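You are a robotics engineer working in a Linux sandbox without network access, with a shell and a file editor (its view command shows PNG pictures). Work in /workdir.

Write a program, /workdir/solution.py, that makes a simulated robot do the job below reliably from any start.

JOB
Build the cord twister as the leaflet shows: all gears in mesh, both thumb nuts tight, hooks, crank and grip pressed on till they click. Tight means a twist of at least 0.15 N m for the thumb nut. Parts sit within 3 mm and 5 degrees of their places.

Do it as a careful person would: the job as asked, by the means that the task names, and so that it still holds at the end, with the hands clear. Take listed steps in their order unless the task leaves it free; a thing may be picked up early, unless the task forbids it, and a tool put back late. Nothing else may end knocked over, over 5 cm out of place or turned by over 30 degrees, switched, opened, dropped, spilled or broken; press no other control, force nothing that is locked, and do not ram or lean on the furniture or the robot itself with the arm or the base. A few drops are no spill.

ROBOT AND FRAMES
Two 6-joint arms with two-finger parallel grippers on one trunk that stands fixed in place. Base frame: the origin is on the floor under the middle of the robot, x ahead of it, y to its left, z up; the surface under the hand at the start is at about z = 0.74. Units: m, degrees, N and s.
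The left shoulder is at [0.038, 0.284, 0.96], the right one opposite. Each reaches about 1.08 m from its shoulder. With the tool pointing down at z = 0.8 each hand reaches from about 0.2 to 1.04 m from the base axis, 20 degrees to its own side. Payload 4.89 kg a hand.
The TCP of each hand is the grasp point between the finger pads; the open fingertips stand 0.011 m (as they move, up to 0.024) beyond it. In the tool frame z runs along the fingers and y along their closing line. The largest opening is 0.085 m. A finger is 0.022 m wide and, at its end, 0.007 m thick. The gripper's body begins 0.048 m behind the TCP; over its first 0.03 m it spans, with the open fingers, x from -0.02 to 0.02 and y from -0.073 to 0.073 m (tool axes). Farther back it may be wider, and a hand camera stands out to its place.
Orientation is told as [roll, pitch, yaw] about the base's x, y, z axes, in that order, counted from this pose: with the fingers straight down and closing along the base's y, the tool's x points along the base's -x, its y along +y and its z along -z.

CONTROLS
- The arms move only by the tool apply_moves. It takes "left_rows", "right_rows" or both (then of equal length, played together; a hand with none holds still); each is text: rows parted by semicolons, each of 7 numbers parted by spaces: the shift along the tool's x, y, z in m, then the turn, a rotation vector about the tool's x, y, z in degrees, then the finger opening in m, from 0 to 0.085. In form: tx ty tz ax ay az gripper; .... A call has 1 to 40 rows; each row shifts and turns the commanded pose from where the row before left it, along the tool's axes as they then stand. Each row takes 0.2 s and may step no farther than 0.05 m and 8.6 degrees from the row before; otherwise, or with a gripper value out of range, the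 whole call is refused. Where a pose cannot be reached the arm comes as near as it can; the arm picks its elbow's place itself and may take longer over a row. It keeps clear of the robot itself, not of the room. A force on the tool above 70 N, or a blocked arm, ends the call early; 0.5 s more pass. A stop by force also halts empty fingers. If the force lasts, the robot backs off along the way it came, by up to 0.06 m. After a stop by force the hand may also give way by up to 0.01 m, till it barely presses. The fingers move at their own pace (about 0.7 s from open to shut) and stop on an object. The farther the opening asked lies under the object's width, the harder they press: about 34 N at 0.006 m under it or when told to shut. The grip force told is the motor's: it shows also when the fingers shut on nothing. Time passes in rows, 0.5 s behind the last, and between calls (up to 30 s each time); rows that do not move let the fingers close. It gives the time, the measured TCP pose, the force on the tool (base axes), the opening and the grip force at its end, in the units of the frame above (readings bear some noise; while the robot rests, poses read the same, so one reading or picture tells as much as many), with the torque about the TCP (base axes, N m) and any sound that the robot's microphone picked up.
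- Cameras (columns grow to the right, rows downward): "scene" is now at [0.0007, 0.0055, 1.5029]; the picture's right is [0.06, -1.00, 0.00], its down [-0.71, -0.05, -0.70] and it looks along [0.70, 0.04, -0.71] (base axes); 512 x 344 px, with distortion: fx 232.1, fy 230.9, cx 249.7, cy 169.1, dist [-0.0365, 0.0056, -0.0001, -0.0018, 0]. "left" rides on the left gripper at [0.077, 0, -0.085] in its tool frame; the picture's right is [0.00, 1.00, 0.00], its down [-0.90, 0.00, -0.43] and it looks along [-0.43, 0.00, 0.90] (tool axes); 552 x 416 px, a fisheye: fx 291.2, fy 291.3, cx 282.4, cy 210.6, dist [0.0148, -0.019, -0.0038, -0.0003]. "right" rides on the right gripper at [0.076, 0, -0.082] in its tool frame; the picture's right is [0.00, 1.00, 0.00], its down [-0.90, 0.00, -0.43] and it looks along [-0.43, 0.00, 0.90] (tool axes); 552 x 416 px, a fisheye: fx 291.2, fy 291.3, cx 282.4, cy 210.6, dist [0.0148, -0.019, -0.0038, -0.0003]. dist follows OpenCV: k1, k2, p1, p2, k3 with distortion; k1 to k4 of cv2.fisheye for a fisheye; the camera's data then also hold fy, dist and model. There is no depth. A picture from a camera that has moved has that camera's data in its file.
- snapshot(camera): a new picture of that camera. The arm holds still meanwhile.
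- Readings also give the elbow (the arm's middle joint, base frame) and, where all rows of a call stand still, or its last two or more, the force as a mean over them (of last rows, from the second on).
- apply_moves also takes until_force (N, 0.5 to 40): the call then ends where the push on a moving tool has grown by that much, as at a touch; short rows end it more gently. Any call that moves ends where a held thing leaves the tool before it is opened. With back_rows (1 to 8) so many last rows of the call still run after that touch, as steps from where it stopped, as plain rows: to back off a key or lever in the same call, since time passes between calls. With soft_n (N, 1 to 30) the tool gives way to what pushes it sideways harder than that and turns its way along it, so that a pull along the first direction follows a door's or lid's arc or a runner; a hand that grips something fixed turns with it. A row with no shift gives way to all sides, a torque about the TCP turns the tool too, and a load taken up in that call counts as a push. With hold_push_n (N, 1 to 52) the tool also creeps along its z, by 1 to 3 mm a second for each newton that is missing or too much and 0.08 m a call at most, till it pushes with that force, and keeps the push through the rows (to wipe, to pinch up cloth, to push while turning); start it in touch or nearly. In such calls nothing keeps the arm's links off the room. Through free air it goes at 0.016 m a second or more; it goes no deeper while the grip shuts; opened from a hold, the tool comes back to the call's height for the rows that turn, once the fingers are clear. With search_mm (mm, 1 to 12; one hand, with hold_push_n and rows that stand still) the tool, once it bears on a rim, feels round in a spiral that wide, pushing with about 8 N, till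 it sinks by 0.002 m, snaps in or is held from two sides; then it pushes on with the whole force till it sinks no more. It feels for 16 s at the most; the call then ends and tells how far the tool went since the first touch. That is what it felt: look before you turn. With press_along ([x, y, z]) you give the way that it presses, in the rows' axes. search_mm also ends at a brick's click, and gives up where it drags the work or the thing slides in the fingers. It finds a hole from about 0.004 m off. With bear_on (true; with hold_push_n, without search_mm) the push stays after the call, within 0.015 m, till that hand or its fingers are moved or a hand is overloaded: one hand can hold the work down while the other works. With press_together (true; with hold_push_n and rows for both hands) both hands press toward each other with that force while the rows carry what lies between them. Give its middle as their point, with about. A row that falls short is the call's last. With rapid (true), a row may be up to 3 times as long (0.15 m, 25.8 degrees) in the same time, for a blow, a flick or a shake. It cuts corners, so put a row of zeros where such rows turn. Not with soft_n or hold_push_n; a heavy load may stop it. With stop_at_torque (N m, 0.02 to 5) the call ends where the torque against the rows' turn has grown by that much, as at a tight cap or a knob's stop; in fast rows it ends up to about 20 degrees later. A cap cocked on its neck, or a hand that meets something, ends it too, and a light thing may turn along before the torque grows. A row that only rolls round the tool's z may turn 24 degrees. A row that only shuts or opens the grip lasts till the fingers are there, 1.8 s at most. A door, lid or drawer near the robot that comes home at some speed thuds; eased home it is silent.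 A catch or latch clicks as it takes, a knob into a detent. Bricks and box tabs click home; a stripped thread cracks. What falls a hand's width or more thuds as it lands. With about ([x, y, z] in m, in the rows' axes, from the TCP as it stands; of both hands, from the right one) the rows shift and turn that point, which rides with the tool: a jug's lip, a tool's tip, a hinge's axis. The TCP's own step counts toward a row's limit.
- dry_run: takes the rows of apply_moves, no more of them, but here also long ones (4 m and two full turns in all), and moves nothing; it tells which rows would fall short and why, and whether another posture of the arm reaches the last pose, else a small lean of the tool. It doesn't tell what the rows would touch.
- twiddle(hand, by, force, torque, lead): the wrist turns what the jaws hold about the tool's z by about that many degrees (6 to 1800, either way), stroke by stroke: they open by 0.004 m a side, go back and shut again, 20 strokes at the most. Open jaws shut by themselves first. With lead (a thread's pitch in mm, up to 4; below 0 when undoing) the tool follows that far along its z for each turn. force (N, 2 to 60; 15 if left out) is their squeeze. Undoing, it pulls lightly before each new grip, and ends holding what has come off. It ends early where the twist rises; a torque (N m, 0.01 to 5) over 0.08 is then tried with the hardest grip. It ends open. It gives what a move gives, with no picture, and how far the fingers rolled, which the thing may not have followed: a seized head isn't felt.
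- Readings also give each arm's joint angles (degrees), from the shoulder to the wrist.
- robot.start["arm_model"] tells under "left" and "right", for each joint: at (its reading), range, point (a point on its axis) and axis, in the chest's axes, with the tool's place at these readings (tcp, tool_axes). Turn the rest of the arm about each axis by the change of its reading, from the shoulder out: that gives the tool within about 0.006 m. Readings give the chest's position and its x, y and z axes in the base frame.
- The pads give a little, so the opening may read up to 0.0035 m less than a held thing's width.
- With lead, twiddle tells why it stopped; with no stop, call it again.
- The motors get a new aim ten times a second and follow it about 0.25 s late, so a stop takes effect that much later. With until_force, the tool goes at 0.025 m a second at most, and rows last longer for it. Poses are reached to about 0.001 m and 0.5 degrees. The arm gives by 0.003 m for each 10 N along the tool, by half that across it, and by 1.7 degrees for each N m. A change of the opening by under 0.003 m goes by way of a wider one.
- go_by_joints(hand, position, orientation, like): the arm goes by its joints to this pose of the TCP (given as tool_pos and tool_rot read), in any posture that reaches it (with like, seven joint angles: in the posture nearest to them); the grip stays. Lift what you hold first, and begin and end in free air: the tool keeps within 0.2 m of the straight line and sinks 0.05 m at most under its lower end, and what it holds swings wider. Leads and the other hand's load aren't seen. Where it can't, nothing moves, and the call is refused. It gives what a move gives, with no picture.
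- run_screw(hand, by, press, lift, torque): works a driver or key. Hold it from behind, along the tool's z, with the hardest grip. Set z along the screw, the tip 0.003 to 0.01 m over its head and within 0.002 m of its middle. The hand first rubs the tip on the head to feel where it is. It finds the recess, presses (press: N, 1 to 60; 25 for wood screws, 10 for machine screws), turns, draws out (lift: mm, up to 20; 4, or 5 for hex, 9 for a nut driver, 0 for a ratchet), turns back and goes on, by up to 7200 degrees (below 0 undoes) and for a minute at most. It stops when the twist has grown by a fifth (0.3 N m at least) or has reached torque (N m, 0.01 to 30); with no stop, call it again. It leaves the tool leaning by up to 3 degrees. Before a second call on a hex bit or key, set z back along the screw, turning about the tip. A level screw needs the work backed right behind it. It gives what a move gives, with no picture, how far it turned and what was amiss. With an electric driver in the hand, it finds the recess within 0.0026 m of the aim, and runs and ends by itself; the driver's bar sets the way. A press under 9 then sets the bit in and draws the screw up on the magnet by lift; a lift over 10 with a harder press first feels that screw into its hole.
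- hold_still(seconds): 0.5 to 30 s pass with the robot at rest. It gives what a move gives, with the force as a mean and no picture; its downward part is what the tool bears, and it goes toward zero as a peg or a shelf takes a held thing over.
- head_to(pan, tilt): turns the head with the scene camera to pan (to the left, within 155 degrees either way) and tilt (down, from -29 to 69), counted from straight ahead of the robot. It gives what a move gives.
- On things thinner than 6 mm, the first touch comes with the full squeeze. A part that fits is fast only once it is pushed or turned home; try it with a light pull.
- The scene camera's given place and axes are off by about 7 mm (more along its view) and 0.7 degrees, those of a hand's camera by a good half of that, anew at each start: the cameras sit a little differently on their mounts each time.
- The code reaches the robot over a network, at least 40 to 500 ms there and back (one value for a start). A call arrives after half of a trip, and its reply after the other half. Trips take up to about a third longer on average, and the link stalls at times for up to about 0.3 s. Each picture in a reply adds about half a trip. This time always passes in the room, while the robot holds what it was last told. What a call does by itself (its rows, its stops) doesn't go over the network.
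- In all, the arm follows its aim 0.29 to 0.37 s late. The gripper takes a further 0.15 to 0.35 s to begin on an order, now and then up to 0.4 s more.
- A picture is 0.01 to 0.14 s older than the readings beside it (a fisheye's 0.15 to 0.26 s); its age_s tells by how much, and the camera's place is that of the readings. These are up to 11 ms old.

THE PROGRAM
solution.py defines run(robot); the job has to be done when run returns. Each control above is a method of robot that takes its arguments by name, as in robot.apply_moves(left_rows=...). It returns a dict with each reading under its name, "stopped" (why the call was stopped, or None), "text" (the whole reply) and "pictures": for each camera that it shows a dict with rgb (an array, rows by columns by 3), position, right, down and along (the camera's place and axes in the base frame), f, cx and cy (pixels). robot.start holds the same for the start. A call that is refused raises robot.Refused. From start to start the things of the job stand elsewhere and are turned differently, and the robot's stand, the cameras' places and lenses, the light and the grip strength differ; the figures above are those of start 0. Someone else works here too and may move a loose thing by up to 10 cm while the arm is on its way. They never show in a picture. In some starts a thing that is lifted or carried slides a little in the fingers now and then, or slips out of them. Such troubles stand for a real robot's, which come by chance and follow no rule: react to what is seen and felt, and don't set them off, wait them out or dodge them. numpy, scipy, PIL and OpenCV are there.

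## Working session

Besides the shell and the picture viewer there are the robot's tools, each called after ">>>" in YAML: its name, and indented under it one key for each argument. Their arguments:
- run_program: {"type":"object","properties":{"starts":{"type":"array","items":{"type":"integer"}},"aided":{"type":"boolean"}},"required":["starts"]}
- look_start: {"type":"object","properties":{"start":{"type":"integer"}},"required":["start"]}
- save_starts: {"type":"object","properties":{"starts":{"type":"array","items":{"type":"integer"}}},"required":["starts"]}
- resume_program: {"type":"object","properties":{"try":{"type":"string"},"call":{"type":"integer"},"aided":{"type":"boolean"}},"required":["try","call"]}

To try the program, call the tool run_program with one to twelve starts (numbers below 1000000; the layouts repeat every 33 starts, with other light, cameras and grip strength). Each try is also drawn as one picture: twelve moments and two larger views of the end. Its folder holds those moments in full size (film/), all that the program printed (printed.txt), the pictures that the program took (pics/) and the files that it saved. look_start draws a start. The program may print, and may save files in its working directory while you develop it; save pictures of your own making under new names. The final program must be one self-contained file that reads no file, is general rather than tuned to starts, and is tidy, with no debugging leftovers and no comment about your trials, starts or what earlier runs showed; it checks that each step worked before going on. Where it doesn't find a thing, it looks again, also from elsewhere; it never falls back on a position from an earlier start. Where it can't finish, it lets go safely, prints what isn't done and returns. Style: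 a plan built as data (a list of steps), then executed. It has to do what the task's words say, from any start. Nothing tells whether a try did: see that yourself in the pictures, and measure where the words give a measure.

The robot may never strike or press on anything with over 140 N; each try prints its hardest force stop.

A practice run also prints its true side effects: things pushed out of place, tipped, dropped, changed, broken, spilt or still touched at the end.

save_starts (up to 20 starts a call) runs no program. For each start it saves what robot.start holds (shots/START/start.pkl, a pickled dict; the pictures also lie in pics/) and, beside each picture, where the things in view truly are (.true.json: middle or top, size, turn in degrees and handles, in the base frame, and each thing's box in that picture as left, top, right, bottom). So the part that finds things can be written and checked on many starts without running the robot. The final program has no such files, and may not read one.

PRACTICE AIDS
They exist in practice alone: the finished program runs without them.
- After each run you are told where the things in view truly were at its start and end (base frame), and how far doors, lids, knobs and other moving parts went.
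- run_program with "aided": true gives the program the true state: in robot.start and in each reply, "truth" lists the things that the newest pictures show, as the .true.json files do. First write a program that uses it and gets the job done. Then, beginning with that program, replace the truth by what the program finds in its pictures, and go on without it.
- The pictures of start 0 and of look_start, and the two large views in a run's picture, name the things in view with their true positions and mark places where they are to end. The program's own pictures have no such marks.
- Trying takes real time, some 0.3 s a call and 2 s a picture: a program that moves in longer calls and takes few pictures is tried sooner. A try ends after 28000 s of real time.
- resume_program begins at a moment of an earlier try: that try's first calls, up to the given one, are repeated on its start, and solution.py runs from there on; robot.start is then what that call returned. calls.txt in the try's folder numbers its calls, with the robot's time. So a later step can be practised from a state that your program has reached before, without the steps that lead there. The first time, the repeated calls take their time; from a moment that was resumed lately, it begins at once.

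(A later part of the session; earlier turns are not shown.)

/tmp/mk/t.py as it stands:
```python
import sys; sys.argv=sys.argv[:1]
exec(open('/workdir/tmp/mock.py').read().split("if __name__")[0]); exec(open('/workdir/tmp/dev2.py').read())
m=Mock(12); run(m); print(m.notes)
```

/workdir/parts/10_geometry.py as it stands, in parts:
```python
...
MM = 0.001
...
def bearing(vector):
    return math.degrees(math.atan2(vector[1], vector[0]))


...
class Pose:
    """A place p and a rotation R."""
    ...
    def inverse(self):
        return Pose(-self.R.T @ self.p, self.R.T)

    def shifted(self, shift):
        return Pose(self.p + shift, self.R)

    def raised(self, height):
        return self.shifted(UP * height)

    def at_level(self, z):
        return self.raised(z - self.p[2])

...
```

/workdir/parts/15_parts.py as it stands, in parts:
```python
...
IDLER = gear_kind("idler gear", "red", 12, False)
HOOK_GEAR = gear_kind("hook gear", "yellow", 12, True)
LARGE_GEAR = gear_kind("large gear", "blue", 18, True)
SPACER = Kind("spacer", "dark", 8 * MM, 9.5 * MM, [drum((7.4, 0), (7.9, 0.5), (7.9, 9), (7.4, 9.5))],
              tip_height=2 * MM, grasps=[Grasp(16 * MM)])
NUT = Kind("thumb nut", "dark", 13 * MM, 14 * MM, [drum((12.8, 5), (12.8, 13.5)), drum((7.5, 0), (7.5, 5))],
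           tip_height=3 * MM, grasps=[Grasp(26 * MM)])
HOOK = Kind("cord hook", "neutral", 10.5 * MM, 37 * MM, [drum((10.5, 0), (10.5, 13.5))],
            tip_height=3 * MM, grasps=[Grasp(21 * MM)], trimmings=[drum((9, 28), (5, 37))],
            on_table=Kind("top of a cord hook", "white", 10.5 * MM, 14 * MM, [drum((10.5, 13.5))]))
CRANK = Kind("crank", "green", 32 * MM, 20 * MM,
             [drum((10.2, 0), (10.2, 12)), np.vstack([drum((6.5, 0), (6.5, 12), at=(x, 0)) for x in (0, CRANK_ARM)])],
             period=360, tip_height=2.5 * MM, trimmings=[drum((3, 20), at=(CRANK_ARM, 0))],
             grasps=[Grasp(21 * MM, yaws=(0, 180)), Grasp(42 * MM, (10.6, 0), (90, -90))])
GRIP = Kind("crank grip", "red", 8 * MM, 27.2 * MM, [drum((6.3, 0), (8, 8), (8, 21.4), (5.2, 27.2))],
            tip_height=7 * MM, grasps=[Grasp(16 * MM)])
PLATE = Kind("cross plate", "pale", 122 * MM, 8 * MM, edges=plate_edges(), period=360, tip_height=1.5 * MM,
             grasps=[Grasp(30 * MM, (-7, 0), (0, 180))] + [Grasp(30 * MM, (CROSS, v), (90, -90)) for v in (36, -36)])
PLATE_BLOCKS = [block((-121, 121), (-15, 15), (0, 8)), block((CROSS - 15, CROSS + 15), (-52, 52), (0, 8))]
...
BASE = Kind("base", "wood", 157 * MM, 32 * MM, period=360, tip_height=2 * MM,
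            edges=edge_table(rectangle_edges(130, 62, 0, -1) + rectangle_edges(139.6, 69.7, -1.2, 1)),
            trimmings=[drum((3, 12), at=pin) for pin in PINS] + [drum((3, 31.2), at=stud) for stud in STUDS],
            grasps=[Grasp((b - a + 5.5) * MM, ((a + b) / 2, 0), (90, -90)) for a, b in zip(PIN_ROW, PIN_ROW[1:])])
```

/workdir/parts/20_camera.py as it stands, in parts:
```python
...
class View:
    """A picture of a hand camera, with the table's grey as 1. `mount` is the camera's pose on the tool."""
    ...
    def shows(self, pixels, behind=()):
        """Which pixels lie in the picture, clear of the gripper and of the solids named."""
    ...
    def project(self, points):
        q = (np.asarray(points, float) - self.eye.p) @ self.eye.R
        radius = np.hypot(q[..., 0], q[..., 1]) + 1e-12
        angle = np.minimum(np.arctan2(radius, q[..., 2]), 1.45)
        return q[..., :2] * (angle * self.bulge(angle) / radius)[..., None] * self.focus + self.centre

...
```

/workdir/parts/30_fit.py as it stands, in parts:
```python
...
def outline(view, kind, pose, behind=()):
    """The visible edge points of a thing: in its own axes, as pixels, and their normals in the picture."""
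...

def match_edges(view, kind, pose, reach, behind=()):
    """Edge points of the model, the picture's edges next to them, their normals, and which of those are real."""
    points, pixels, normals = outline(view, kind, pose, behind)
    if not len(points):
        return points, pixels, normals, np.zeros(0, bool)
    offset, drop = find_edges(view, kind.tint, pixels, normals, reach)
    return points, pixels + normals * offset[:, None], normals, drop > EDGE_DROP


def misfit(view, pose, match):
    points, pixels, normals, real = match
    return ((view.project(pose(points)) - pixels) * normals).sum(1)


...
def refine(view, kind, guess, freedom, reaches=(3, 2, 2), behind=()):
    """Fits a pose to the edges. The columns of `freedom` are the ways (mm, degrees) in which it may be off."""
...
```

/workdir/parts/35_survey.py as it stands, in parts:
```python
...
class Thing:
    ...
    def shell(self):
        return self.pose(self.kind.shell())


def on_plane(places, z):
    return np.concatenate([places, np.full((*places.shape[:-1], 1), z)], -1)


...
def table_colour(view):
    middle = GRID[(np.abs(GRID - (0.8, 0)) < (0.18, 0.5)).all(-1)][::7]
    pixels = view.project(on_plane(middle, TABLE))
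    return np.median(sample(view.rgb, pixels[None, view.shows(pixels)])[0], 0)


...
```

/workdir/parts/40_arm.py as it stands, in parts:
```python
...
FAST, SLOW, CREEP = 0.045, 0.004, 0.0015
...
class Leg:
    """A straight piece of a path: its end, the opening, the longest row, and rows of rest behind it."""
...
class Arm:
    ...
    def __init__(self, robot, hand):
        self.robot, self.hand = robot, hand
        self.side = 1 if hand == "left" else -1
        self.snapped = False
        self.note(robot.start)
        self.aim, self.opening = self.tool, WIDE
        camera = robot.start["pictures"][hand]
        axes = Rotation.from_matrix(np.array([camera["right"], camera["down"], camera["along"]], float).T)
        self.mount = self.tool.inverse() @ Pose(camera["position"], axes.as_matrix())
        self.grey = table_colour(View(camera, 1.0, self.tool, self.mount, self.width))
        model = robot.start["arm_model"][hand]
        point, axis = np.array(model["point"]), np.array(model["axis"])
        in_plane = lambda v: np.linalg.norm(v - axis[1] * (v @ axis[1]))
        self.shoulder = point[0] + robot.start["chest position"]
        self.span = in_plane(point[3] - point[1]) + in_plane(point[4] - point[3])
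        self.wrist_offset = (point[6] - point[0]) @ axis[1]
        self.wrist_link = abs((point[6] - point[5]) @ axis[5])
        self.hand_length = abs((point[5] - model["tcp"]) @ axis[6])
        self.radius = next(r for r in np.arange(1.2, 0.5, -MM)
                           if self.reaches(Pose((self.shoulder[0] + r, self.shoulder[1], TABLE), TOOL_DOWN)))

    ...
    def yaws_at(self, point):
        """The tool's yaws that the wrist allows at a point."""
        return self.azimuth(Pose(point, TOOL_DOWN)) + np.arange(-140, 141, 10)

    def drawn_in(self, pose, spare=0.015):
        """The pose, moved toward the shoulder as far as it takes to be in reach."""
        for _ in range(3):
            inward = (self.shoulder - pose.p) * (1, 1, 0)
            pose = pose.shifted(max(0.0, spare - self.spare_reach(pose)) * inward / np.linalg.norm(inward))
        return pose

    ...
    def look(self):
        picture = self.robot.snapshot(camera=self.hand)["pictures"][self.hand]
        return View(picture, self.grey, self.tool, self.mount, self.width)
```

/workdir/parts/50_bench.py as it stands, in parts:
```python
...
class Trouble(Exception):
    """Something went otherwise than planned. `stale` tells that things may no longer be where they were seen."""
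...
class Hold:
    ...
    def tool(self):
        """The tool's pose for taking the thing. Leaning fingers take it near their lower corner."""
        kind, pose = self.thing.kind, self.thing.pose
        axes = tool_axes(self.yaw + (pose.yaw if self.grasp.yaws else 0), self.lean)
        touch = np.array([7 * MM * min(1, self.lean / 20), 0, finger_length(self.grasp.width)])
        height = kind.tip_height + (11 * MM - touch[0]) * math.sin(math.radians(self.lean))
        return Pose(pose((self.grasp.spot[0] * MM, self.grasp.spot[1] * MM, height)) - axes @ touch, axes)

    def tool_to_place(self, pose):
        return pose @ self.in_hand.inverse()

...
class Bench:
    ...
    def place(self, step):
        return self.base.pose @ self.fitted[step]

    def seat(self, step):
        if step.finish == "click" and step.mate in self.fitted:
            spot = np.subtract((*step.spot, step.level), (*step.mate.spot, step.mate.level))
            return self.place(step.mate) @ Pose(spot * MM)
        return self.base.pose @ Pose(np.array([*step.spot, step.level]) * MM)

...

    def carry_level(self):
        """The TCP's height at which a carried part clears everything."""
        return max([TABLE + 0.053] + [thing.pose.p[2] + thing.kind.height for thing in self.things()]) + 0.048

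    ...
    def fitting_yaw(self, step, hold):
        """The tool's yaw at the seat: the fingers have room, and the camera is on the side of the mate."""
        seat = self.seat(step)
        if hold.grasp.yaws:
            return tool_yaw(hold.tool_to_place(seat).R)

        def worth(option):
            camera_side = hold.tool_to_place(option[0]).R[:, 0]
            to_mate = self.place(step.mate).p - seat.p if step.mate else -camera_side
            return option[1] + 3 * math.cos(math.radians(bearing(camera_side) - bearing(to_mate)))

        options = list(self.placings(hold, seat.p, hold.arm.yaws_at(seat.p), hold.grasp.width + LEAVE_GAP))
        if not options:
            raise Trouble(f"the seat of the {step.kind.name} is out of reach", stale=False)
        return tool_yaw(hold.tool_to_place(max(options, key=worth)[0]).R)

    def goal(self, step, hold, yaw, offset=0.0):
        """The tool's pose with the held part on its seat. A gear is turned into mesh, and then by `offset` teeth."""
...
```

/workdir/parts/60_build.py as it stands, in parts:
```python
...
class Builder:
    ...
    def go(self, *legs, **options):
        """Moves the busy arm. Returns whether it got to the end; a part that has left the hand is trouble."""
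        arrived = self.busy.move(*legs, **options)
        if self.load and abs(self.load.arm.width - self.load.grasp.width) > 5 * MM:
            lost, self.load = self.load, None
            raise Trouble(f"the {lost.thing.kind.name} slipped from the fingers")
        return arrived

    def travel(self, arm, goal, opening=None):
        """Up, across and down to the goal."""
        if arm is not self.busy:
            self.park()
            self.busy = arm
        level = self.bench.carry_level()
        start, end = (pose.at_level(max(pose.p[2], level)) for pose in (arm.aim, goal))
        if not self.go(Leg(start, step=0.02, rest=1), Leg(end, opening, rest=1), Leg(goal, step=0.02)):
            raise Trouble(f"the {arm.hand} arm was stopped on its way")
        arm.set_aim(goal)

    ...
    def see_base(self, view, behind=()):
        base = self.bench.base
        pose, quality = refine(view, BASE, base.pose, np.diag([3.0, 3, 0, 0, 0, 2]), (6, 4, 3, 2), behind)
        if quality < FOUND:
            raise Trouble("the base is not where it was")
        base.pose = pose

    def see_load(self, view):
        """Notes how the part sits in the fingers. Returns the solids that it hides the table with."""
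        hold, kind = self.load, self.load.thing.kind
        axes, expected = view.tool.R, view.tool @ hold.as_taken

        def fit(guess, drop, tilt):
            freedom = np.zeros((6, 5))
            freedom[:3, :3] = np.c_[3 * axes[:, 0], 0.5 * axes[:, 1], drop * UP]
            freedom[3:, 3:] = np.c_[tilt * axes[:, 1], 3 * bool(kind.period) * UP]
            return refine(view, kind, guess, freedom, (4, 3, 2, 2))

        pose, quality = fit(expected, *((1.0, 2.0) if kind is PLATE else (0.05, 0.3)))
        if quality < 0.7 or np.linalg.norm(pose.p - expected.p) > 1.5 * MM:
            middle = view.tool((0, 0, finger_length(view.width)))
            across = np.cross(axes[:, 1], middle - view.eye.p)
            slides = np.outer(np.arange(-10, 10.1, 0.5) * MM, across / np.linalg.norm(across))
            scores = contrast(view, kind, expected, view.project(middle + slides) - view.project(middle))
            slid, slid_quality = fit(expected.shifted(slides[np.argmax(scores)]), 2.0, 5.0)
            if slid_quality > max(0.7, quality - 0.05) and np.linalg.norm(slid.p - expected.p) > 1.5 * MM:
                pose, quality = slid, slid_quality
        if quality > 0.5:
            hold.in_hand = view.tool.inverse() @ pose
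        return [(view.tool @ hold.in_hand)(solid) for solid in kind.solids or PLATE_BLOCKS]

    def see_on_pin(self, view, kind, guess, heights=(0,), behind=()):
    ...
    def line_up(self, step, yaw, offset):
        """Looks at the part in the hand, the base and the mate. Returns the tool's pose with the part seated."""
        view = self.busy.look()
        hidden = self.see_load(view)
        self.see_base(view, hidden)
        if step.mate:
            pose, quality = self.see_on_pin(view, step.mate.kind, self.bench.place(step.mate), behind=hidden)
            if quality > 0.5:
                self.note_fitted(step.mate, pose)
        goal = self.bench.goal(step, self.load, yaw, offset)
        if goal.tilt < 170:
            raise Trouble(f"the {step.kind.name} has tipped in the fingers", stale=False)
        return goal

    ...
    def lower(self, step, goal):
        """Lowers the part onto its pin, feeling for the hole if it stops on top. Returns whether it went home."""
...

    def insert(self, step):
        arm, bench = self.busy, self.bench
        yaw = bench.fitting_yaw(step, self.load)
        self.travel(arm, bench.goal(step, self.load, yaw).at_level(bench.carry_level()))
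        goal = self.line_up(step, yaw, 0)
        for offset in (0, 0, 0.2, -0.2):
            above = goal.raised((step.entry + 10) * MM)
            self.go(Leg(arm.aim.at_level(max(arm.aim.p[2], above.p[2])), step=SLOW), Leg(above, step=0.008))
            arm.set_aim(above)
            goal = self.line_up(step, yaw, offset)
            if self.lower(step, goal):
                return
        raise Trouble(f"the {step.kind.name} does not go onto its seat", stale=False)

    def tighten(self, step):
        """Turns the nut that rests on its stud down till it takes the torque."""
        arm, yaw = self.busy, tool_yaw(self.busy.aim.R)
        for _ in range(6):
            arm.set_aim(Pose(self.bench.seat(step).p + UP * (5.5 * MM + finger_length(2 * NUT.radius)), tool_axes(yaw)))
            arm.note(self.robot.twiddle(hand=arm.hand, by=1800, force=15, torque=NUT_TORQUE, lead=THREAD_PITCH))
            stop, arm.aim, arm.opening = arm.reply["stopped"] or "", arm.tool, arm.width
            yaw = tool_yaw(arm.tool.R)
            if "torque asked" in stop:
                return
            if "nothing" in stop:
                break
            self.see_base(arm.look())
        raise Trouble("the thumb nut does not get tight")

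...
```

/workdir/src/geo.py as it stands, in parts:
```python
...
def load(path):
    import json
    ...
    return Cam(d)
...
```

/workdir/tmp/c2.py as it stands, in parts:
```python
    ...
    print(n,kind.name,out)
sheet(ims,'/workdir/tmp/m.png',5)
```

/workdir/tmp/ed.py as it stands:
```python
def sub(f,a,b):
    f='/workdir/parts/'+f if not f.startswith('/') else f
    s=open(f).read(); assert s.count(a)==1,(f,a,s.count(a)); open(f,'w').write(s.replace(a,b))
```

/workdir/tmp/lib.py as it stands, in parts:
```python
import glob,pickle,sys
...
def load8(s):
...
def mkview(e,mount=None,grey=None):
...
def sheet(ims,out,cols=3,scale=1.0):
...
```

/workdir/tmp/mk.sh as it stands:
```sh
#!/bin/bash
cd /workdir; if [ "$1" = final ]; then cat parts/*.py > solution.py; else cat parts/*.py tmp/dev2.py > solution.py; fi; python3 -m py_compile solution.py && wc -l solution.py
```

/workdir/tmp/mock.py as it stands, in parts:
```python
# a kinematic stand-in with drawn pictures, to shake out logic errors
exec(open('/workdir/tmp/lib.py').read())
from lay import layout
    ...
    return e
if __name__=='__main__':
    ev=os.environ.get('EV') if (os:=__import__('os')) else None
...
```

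```bash
cd /tmp/mk; grep -n "STEP 15" -A48 log.txt | cut -c1-140; cat /workdir/tmp/o1.txt | cut -c1-300
```

```text
225: 395 1106 STEP 15 crank
226- 395 1106  take right crank [ 671.6 -340.2  740. ] twist 89 lean 0 merit 9.5
227- 398 1112     sight crank [0.1 0.1 0. ] q 1.00
228- 401 1117     held [ 0.   0.  26.5] 21.0 0
229- 404 1124     inhand crank [ 0.1 -0.  -0. ] yaw 0.2 tilt 0.1 q 1.00
230- 404 1124     see_base base [ 0.  -0.1  0. ] yaw 0.0 tilt 0.0 q 1.00
231- 407 1128     inhand crank [ 0. -0. -0.] yaw 0.1 tilt 0.0 q 1.00
232- 407 1128     see_base base [-0.1  0.   0. ] yaw -0.0 tilt 0.0 q 1.00
233- 409 1133    > ['heard: snap'] [0 0 0] 21.0
234- 409 1133  lower True [-0. -0.  0.] twist 150
235- 413 1139     see_base base [ 0. -0.  0.] yaw 0.0 tilt 0.0 q 1.00
236- 413 1139     see_on_pin crank [ 0.3 -0.1  1.6] yaw 0.9 tilt 0.0 q 1.00
237- 413 1139  seated (np.float64(0.6), 1.0)
238- 413 1139 STEP 16 crank grip
239- 413 1139  take right crank grip [ 868.2 -481.   740. ] twist 0 lean 0 merit 10.0
240- 416 1147     sight crank grip [0.  0.1 0. ] q 1.00
241- 419 1152     held [ 0.   0.  31.3] 16.0 0
242- 422 1159     inhand crank grip [ 0.1  0.  -0. ] yaw 0.0 tilt 0.1 q 0.98
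243- 422 1159     see_base base [-2.   0.2  0. ] yaw -0.0 tilt 0.0 q 0.99
244- 422 1159     see_on_pin crank [ 0.2 -0.   0. ] yaw 1.0 tilt 0.0 q 0.72
245- 425 1163     inhand crank grip [ 0.1  0.  -0. ] yaw -0.0 tilt 0.0 q 1.00
246- 425 1163     see_base base [-2.2  0.2  0. ] yaw -0.0 tilt 0.0 q 0.94
247- 425 1163     see_on_pin crank [ 0.1 -0.1  0. ] yaw 0.7 tilt 0.0 q 0.54
248- 427 1167     press 10
249- 428 1172  lower False [-0.   0.   7.5] twist -30
250- 431 1176     inhand crank grip [ 0.1  0.  -0. ] yaw -0.0 tilt 0.0 q 1.00
251- 431 1176     see_base base [-3.   0.3  0. ] yaw 0.0 tilt 0.0 q 0.94
252- 431 1176     see_on_pin crank [ 0.1 -0.   0. ] yaw -0.7 tilt 0.0 q 0.42
253- 433 1180     press 10
254- 434 1185  lower False [-0.   0.   7.5] twist -30
255- 437 1189     inhand crank grip [ 0.1  0.  -0. ] yaw -0.0 tilt 0.0 q 1.00
256- 437 1189     see_base base [-7.4  0.8  0. ] yaw 0.0 tilt 0.0 q 0.94
257- 437 1189     see_on_pin crank [0.1 0.  0. ] yaw 0.1 tilt 0.0 q 0.13
258- 439 1194     press 13
259- 440 1200     press 18
260- 442 1208  lower False [ 0. -0.  4.] twist -31
261- 445 1212     inhand crank grip [ 0.1  0.  -0. ] yaw -0.0 tilt 0.0 q 0.98
262- 445 1212     see_base base [-2.7  0.3  0. ] yaw -0.0 tilt 0.0 q 0.95
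263- 445 1212     see_on_pin crank [ 0. -0.  0.] yaw -0.7 tilt 0.0 q 0.09
264- 447 1217     press 13
265- 448 1222     press 18
266- 450 1231  lower False [ 0. -0.  4.] twist -31
267- 450 1231 TROUBLE the crank grip does not go onto its seat
268- 456 1243  set down [770. -50. 740.]
269- 456 1243 STEP 16 crank grip
270- 456 1243  take right crank grip [770. -50. 740.] twist 0 lean 0 merit 10.0
271- 459 1248     sight crank grip [0.1 0.  0. ] q 1.00
272- 462 1253     held [-0.   0.  31.3] 16.0 0
273- 465 1258     inhand crank grip [ 0.1  0.  -0. ] yaw 0.0 tilt 0.2 q 1.00
hook gear: the hook gear is not where it was
spacer: the spacer slipped from the fingers
thumb nut: the thumb nut is not where it was
The cord twister is built.
== 9: on 17 picks 22 shots 121 calls 510 sim 1304 base moved [0. 0.] cpu 76 ['search']
```

```bash
cd /workdir; cat > tmp/ov.py <<'E'
# overlay: tmp/ov.py DIR cols scale n...
exec(open('/workdir/tmp/lib.py').read())
import os
KINDS={k.name:k for k in (IDLER,HOOK_GEAR,LARGE_GEAR,SPACER,NUT,HOOK,CRANK,GRIP,PLATE,BASE)}
def ld(d,n):
    if not d.startswith('/'): d=glob.glob(f'/workdir/runs/{d}')[0]
    e=pickle.load(open(f'{d}/v{n:03d}.pkl','rb')); return e,mkview(e)
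def draw(im,v,kind,pose,sc,behind=()):
    pts,px,nr,real=m=match_edges(v,kind,pose,2,behind)
    if len(pts):
        for a,r in zip(v.project(pose(pts))[::2],(real&(np.abs(misfit(v,pose,m))<1))[::2]): cv2.circle(im,tuple(((a+.5)*sc).astype(int)),1,(0,255,0) if r else (255,0,255),-1)
if __name__=='__main__':
    cols=int(sys.argv[2]); sc=float(sys.argv[3]); ims=[]
    for n in sys.argv[4:]:
        d=sys.argv[1]
        if ':' in n: s,n=n.split(':'); d=f'{d}_start{s}'
        e,v=ld(d,int(n)); im=cv2.resize(e['pic']['rgb'],None,fx=sc,fy=sc,interpolation=cv2.INTER_CUBIC)
        if not os.environ.get('RAW'):
            if e.get('base'): draw(im,v,BASE,Pose(*e['base']),sc)
            if e.get('load'): draw(im,v,KINDS[e['load'][0]],v.tool@Pose(*e['load'][1]),sc)
        if os.environ.get('CROP'): a,b,c,dd=(int(int(x)*sc) for x in os.environ['CROP'].split(',')); im=im[b:dd,a:c]
        im=np.ascontiguousarray(im[::-1,::-1]); cv2.putText(im,f"{d[-7:]} {n} {e['tag']}",(5,20),0,0.6,(0,255,0),2); ims.append(im)
    sheet(ims,'/workdir/tmp/m.png',cols)
E
python3 tmp/ov.py /tmp/mk 3 1.1 413 422 425 && cp tmp/m.png tmp/m2.png; python3 tmp/ov.py 012_start0 3 1.1 53 175 218; python3 -c "
import cv2,numpy as np; cv2.imwrite('/workdir/tmp/m.png',np.vstack([cv2.imread('/workdir/tmp/m2.png'),cv2.imread('/workdir/tmp/m.png')]))"
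```

```text
(no output)
```

View /workdir/tmp/m.png

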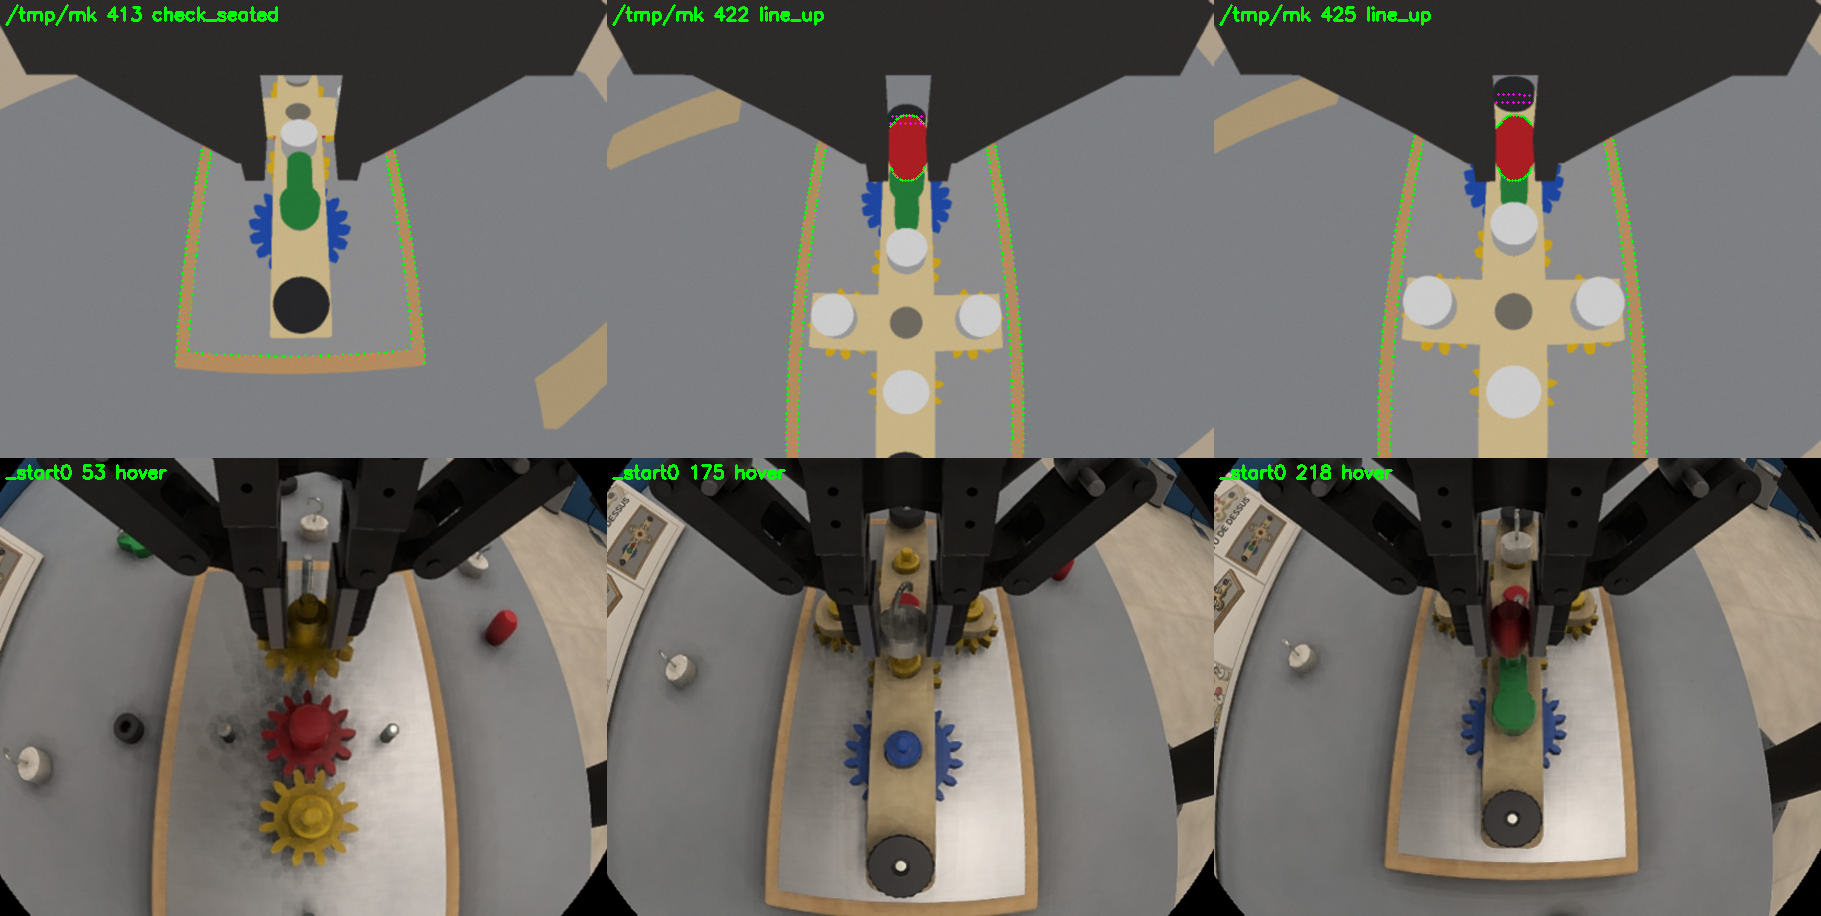

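```bash
cd /workdir; python3 - <<'E'
import sys; sys.path.insert(0,'/workdir/tmp')
from ed import sub
sub('35_survey.py','''        return self.pose(self.kind.shell())
''','''        return self.pose(self.kind.shell())

    def bulk(self):
        """Convex solids that contain the thing."""
        return [self.pose(solid) for solid in PLATE_BLOCKS] if self.kind is PLATE else [self.shell()]
''')
f='40_arm.py'
sub(f,'''        self.grey = table_colour(View(camera, 1.0, self.tool, self.mount, self.width))
''','''        self.view = View(camera, 1.0, self.tool, self.mount, self.width)
        self.grey = table_colour(self.view)
''')
sub(f,'''        return View(picture, self.grey, self.tool, self.mount, self.width)
''','''        self.view = View(picture, self.grey, self.tool, self.mount, self.width)
        return self.view
''')
sub(f,'np.arange(-140, 141, 10)','np.arange(-150, 151, 10)')
sub('30_fit.py','''def match_edges(''','''def base_sides_seen(view, pose, behind=()):
    """How many edge points a view has on the base's short sides, and on its long ones."""
    short = np.abs(outline(view, BASE, pose, behind)[0][:, 0]) > 129.9 * MM
    return np.array([short.sum(), (~short).sum()])


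def match_edges(''')
sub('30_fit.py','''    short = np.abs(outline(view, BASE, pose, behind)[0][:, 0]) > 129.9 * MM
''','''    u = np.abs(outline(view, BASE, pose, behind)[0][:, 0]) / MM
    short = np.isclose(u, 130) | np.isclose(u, 139.6)
''')
f='50_bench.py'
sub(f,'''    def carry_level(self):''','''    def bulk(self, without=None):
        """Solids that contain the fitted parts."""
        return [solid for step in self.fitted if step is not without for solid in Thing(step.kind, self.place(step)).bulk()]

    def sight_of_base(self, arm, tool):
        """How well (0 to 1) a picture from this pose of the tool would fix the base's place."""
        as_seen = arm.view.tool @ tool.inverse()
        return min(1.0, base_sides_seen(arm.view, as_seen @ self.base.pose).min() / 60)

    def lookout(self, arm, tool):
        """A pose at carrying height, as near above this one as a good view of the base allows."""
        poses = [arm.drawn_in(tool.at_level(self.carry_level()).shifted(back * tool.R[:, 0] * (1, 1, 0)), 0.004)
                 for back in np.arange(0, 0.12, 0.02)]
        return max(poses, key=lambda pose: self.sight_of_base(arm, pose))

    def carry_level(self):''')
sub(f,'''            camera_side = hold.tool_to_place(option[0]).R[:, 0]
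            to_mate = self.place(step.mate).p - seat.p if step.mate else -camera_side
            return option[1] + 3 * math.cos(math.radians(bearing(camera_side) - bearing(to_mate)))
''','''            tool = hold.tool_to_place(option[0])
            to_mate = self.place(step.mate).p - seat.p if step.mate else -tool.R[:, 0]
            facing = math.cos(math.radians(bearing(tool.R[:, 0]) - bearing(to_mate)))
            return option[1] + 3 * facing + 2 * self.sight_of_base(hold.arm, tool.raised((step.entry + 10) * MM))
''')
sub(f,'''"""The tool's yaw at the seat: the fingers have room, and the camera is on the side of the mate."""''','''"""The tool's yaw at the seat: the fingers have room, and the camera sees the mate and the base."""''')
f='60_build.py'
sub(f,'''        base = self.bench.base
        pose, quality = refine(view, BASE, base.pose, np.diag([3.0, 3, 0, 0, 0, 2]), (6, 4, 3, 2), behind)
''','''        """Corrects the base's pose, in the directions that the picture shows."""
        base, behind = self.bench.base, self.bench.bulk() + list(behind)
        freedom = np.diag([0, 0, 0, 0, 0, 2.0])
        freedom[:2, :2] = base.pose.R[:2, :2] * 3.0 * (base_sides_seen(view, base.pose, behind) >= 25)
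        pose, quality = refine(view, BASE, base.pose, freedom, (6, 4, 3, 2), behind)
''')
sub(f,'''        return [(view.tool @ hold.in_hand)(solid) for solid in kind.solids or PLATE_BLOCKS]
''','''        return Thing(kind, view.tool @ hold.in_hand).bulk()
''')
sub(f,'''self.bench.place(step.mate), behind=hidden)''','''self.bench.place(step.mate),
                                            behind=hidden + self.bench.bulk(step.mate) * (step.finish == "click"))''')
s=open('parts/'+f).read()
a=s.index('    def insert('); b=s.index('    def tighten(')
s=s[:a]+'''    def insert(self, step):
        arm, bench = self.busy, self.bench
        yaw = bench.fitting_yaw(step, self.load)
        for offset in (0, 0, 0.2, -0.2):
            self.travel(arm, bench.lookout(arm, bench.goal(step, self.load, yaw, offset)))
            self.travel(arm, self.line_up(step, yaw, offset).raised((step.entry + 10) * MM))
            if self.lower(step, self.line_up(step, yaw, offset)):
                return
            self.go(Leg(arm.aim.raised(10 * MM), step=SLOW))
        raise Trouble(f"the {step.kind.name} does not go onto its seat", stale=False)

'''+s[b:]
open('parts/'+f,'w').write(s)
sub(f,'''        if not self.go(Leg(start, step=0.02, rest=1), Leg(end, opening, rest=1), Leg(goal, step=0.02)):''','''        legs = [Leg(start, step=0.02, rest=1)] * (start.p[2] > arm.aim.p[2] + 2 * MM) + [Leg(end, opening)]
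        legs += [Leg(end), Leg(goal, step=0.015)] * (end.p[2] > goal.p[2] + 2 * MM)
        if not self.go(*legs):''')
E
export OMP_NUM_THREADS=1 OPENBLAS_NUM_THREADS=1; (timeout 570 python3 tmp/mock.py 9 10 11 > tmp/o1.txt 2>&1 &) ; cd /tmp/mk; rm -f v*.pkl; python3 t.py | cut -c1-200; grep -E "STEP|lower|seated" log.txt | paste - - - | cut -c1-170; grep see_base log.txt | awk '{print $5,$6,$7,$8}' | tr '\n' ' '; sleep 80; cat /workdir/tmp/o1.txt
```

```text
Traceback (most recent call last):
  File "<string>", line 80, in run
  File "parts", line 1450, in run
  File "parts", line 1431, in carry_out
  File "<string>", line 58, in g
  File "parts", line 1128, in survey
  File "parts", line 1119, in park
  File "parts", line 1112, in travel
TypeError: can't multiply sequence by non-int of type 'numpy.bool'

[]
Traceback (most recent call last):
  File "/workdir/tmp/mock.py", line 167, in <module>
    try: run(m)
         ~~~^^^
  File "parts", line 1450, in run
  File "parts", line 1431, in carry_out
  File "parts", line 1128, in survey
  File "parts", line 1119, in park
  File "parts", line 1112, in travel
TypeError: can't multiply sequence by non-int of type 'numpy.bool'
== 9: on 0 picks 0 shots 0 calls 0 sim 0 base moved [0. 0.] cpu 1 []
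Traceback (most recent call last):
  File "/workdir/tmp/mock.py", line 167, in <module>
    try: run(m)
         ~~~^^^
  File "parts", line 1450, in run
  File "parts", line 1431, in carry_out
  File "parts", line 1128, in survey
  File "parts", line 1119, in park
  File "parts", line 1112, in travel
TypeError: can't multiply sequence by non-int of type 'numpy.bool'
== 10: on 0 picks 0 shots 0 calls 0 sim 0 base moved [0. 0.] cpu 1 []
Traceback (most recent call last):
  File "/workdir/tmp/mock.py", line 167, in <module>
    try: run(m)
         ~~~^^^
  File "parts", line 1450, in run
  File "parts", line 1431, in carry_out
  File "parts", line 1128, in survey
  File "parts", line 1119, in park
  File "parts", line 1112, in travel
TypeError: can't multiply sequence by non-int of type 'numpy.bool'
== 11: on 0 picks 0 shots 0 calls 0 sim 0 base moved [0. 0.] cpu 0 []
```

```bash
cd /workdir; python3 - <<'E'
import sys; sys.path.insert(0,'/workdir/tmp')
from ed import sub
f='60_build.py'
sub(f,'''        legs = [Leg(start, step=0.02, rest=1)] * (start.p[2] > arm.aim.p[2] + 2 * MM) + [Leg(end, opening)]
        legs += [Leg(end), Leg(goal, step=0.015)] * (end.p[2] > goal.p[2] + 2 * MM)
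        if not self.go(*legs):''','''        rise = [Leg(start, step=0.02, rest=1)] if arm.aim.p[2] < level - 2 * MM else []
        sink = [Leg(end), Leg(goal, step=0.015)] if goal.p[2] < level - 2 * MM else []
        if not self.go(*rise, Leg(end, opening), *sink):''')
E
export OMP_NUM_THREADS=1 OPENBLAS_NUM_THREADS=1; (timeout 570 python3 tmp/mock.py 9 10 11 > tmp/o1.txt 2>&1 &) ; cd /tmp/mk; rm -f v*.pkl; python3 t.py | cut -c1-200; grep -E "STEP|lower|seated" log.txt | paste - - - | cut -c1-170; grep see_base log.txt | awk '{print $5,$6,$7,$8}' | tr '\n' ' '; sleep 100; cat /workdir/tmp/o1.txt
```

```text
The cord twister is built.
[]
  46   80 STEP 0 idler gear	  73  134  lower True [-0.  0.  0.] twist -0	  77  140  seated (np.float64(0.9), 1.0)
  77  140 STEP 1 hook gear	  91  162  lower True [-0.  0.  0.] twist -26	  95  168  seated (np.float64(0.8), 0.93)
  95  168 STEP 2 hook gear	 109  193  lower True [-0. -0.  0.] twist -130	 113  199  seated (np.float64(0.7), 0.93)
 113  199 STEP 3 hook gear	 127  226  lower True [-0. -0.  0.] twist -78	 131  231  seated (np.float64(0.7), 0.97)
 131  231 STEP 4 hook gear	 145  256  lower True [0. 0. 0.] twist 77	 149  262  seated (np.float64(0.7), 0.92)
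 149  262 STEP 5 large gear	 163  286  lower True [ 0. -0.  0.] twist 5	 167  292  seated (np.float64(0.6), 0.98)
 167  292 STEP 6 spacer	 197  352  lower True [-0.  0.  0.] twist -0	 201  357  seated (np.float64(0.3), 1.0)
 201  357 STEP 7 spacer	 217  390  lower True [0. 0. 0.] twist -0	 221  395  seated (np.float64(0.4), 1.0)
 221  395 STEP 8 cross plate	 237  427  lower True [-0.  -0.  -0.1] twist 10	 241  433  seated (np.float64(0.0), 0.9)
 241  433 STEP 9 thumb nut	 271  489  lower True [ 0.  -0.   5.8] twist -0	 283  700  seated (np.float64(0.5), 1.0)
 283  700 STEP 10 thumb nut	 311  752  lower True [0.  0.  5.8] twist -0	 323  963  seated (np.float64(0.5), 1.0)
 323  963 STEP 11 cord hook	 337  986  lower True [-0. -0.  0.] twist 0	 341  992  seated (np.float64(0.4), 0.79)
 341  992 STEP 12 cord hook	 355 1017  lower True [-0. -0.  0.] twist -0	 359 1022  seated (np.float64(0.4), 0.86)
 359 1022 STEP 13 cord hook	 373 1048  lower True [-0.  0.  0.] twist -20	 377 1053  seated (np.float64(-0.5), 0.67)
 377 1053 STEP 14 cord hook	 391 1080  lower True [0. 0. 0.] twist -30	 395 1085  seated (np.float64(-0.5), 0.69)
 395 1085 STEP 15 crank	 409 1112  lower True [-0.  0.  0.] twist 150	 413 1117  seated (np.float64(0.6), 1.0)
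 413 1117 STEP 16 crank grip	 427 1148  lower True [0. 0. 0.] twist 150	 431 1153  seated (np.float64(0.4), 1.0)
[-0. 0.1 0. ] [ 0. -0. 0.] [ 0. -0. 0.] [-0.1 0.1 0. ] [ 0. -0. 0.] [ 0. -0. 0.] [-0. 0. 0.] yaw [-0.1 0.1 0. ] [0. 0. 0.] yaw [-0.1 -0. 0. ] [ 0. -0.1 0. [ 0. -0. 0.] [-0. 0. 0.] yaw [0.1 0.1 0. ] [0. 0. 0.] yaw [-0.1 -0. 0. ] [ 0. -0. 0.] [ 0.1 -0.1 0. [-0. -0. 0.] yaw [ 0. -0. 0.] [-0. -0. 0.] yaw [0. 0. 0.] yaw [-0.2 0.1 0. ] [ 0. -0. 0.] [0. 0. 0.] yaw [ 0.1 -0.1 0. [-0. -0. 0.] yaw [0. 0. 0.] yaw [ 0.1 -0. 0. [ 0. -0. 0.] [-0. 0. 0.] yaw [ 0. -0. 0.] [-0. -0. 0.] yaw [-0.2 0.1 0. ] [0. 0. 0.] yaw [-0. -0. 0.] yaw [0. 0. 0.] yaw [-0. -0. 0.] yaw [ 0.1 -0.1 0. [0. 0. 0.] yaw [-0. 0. 0.] yaw [-0.1 0.1 0. ] [0.1 0. 0. ] [-0. 0. 0.] yaw [-0.1 -0.1 0. ] [0.1 0. 0. ] [-0. 0. 0.] yaw [0. 0.1 0. ] [0.1 0. 0. ] [-0. 0. 0.] yaw [ 0. -0.2 0. [-0.1 -0. 0. ] [ 0. -0. 0.] [0. 0.1 0. ] [-0. -0. 0.] yaw [0. 0. 0.] yaw The cord twister is built.
== 9: on 17 picks 21 shots 94 calls 430 sim 1137 base moved [0. 0.] cpu 39 []
The cord twister is built.
== 10: on 17 picks 25 shots 98 calls 486 sim 1254 base moved [0. 0.] cpu 37 []
The cord twister is built.
== 11: on 17 picks 19 shots 92 calls 402 sim 1086 base moved [0. 0.] cpu 38 []
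```

```bash
cd /workdir; tmp/mk.sh
```

```text
1537 solution.py
```

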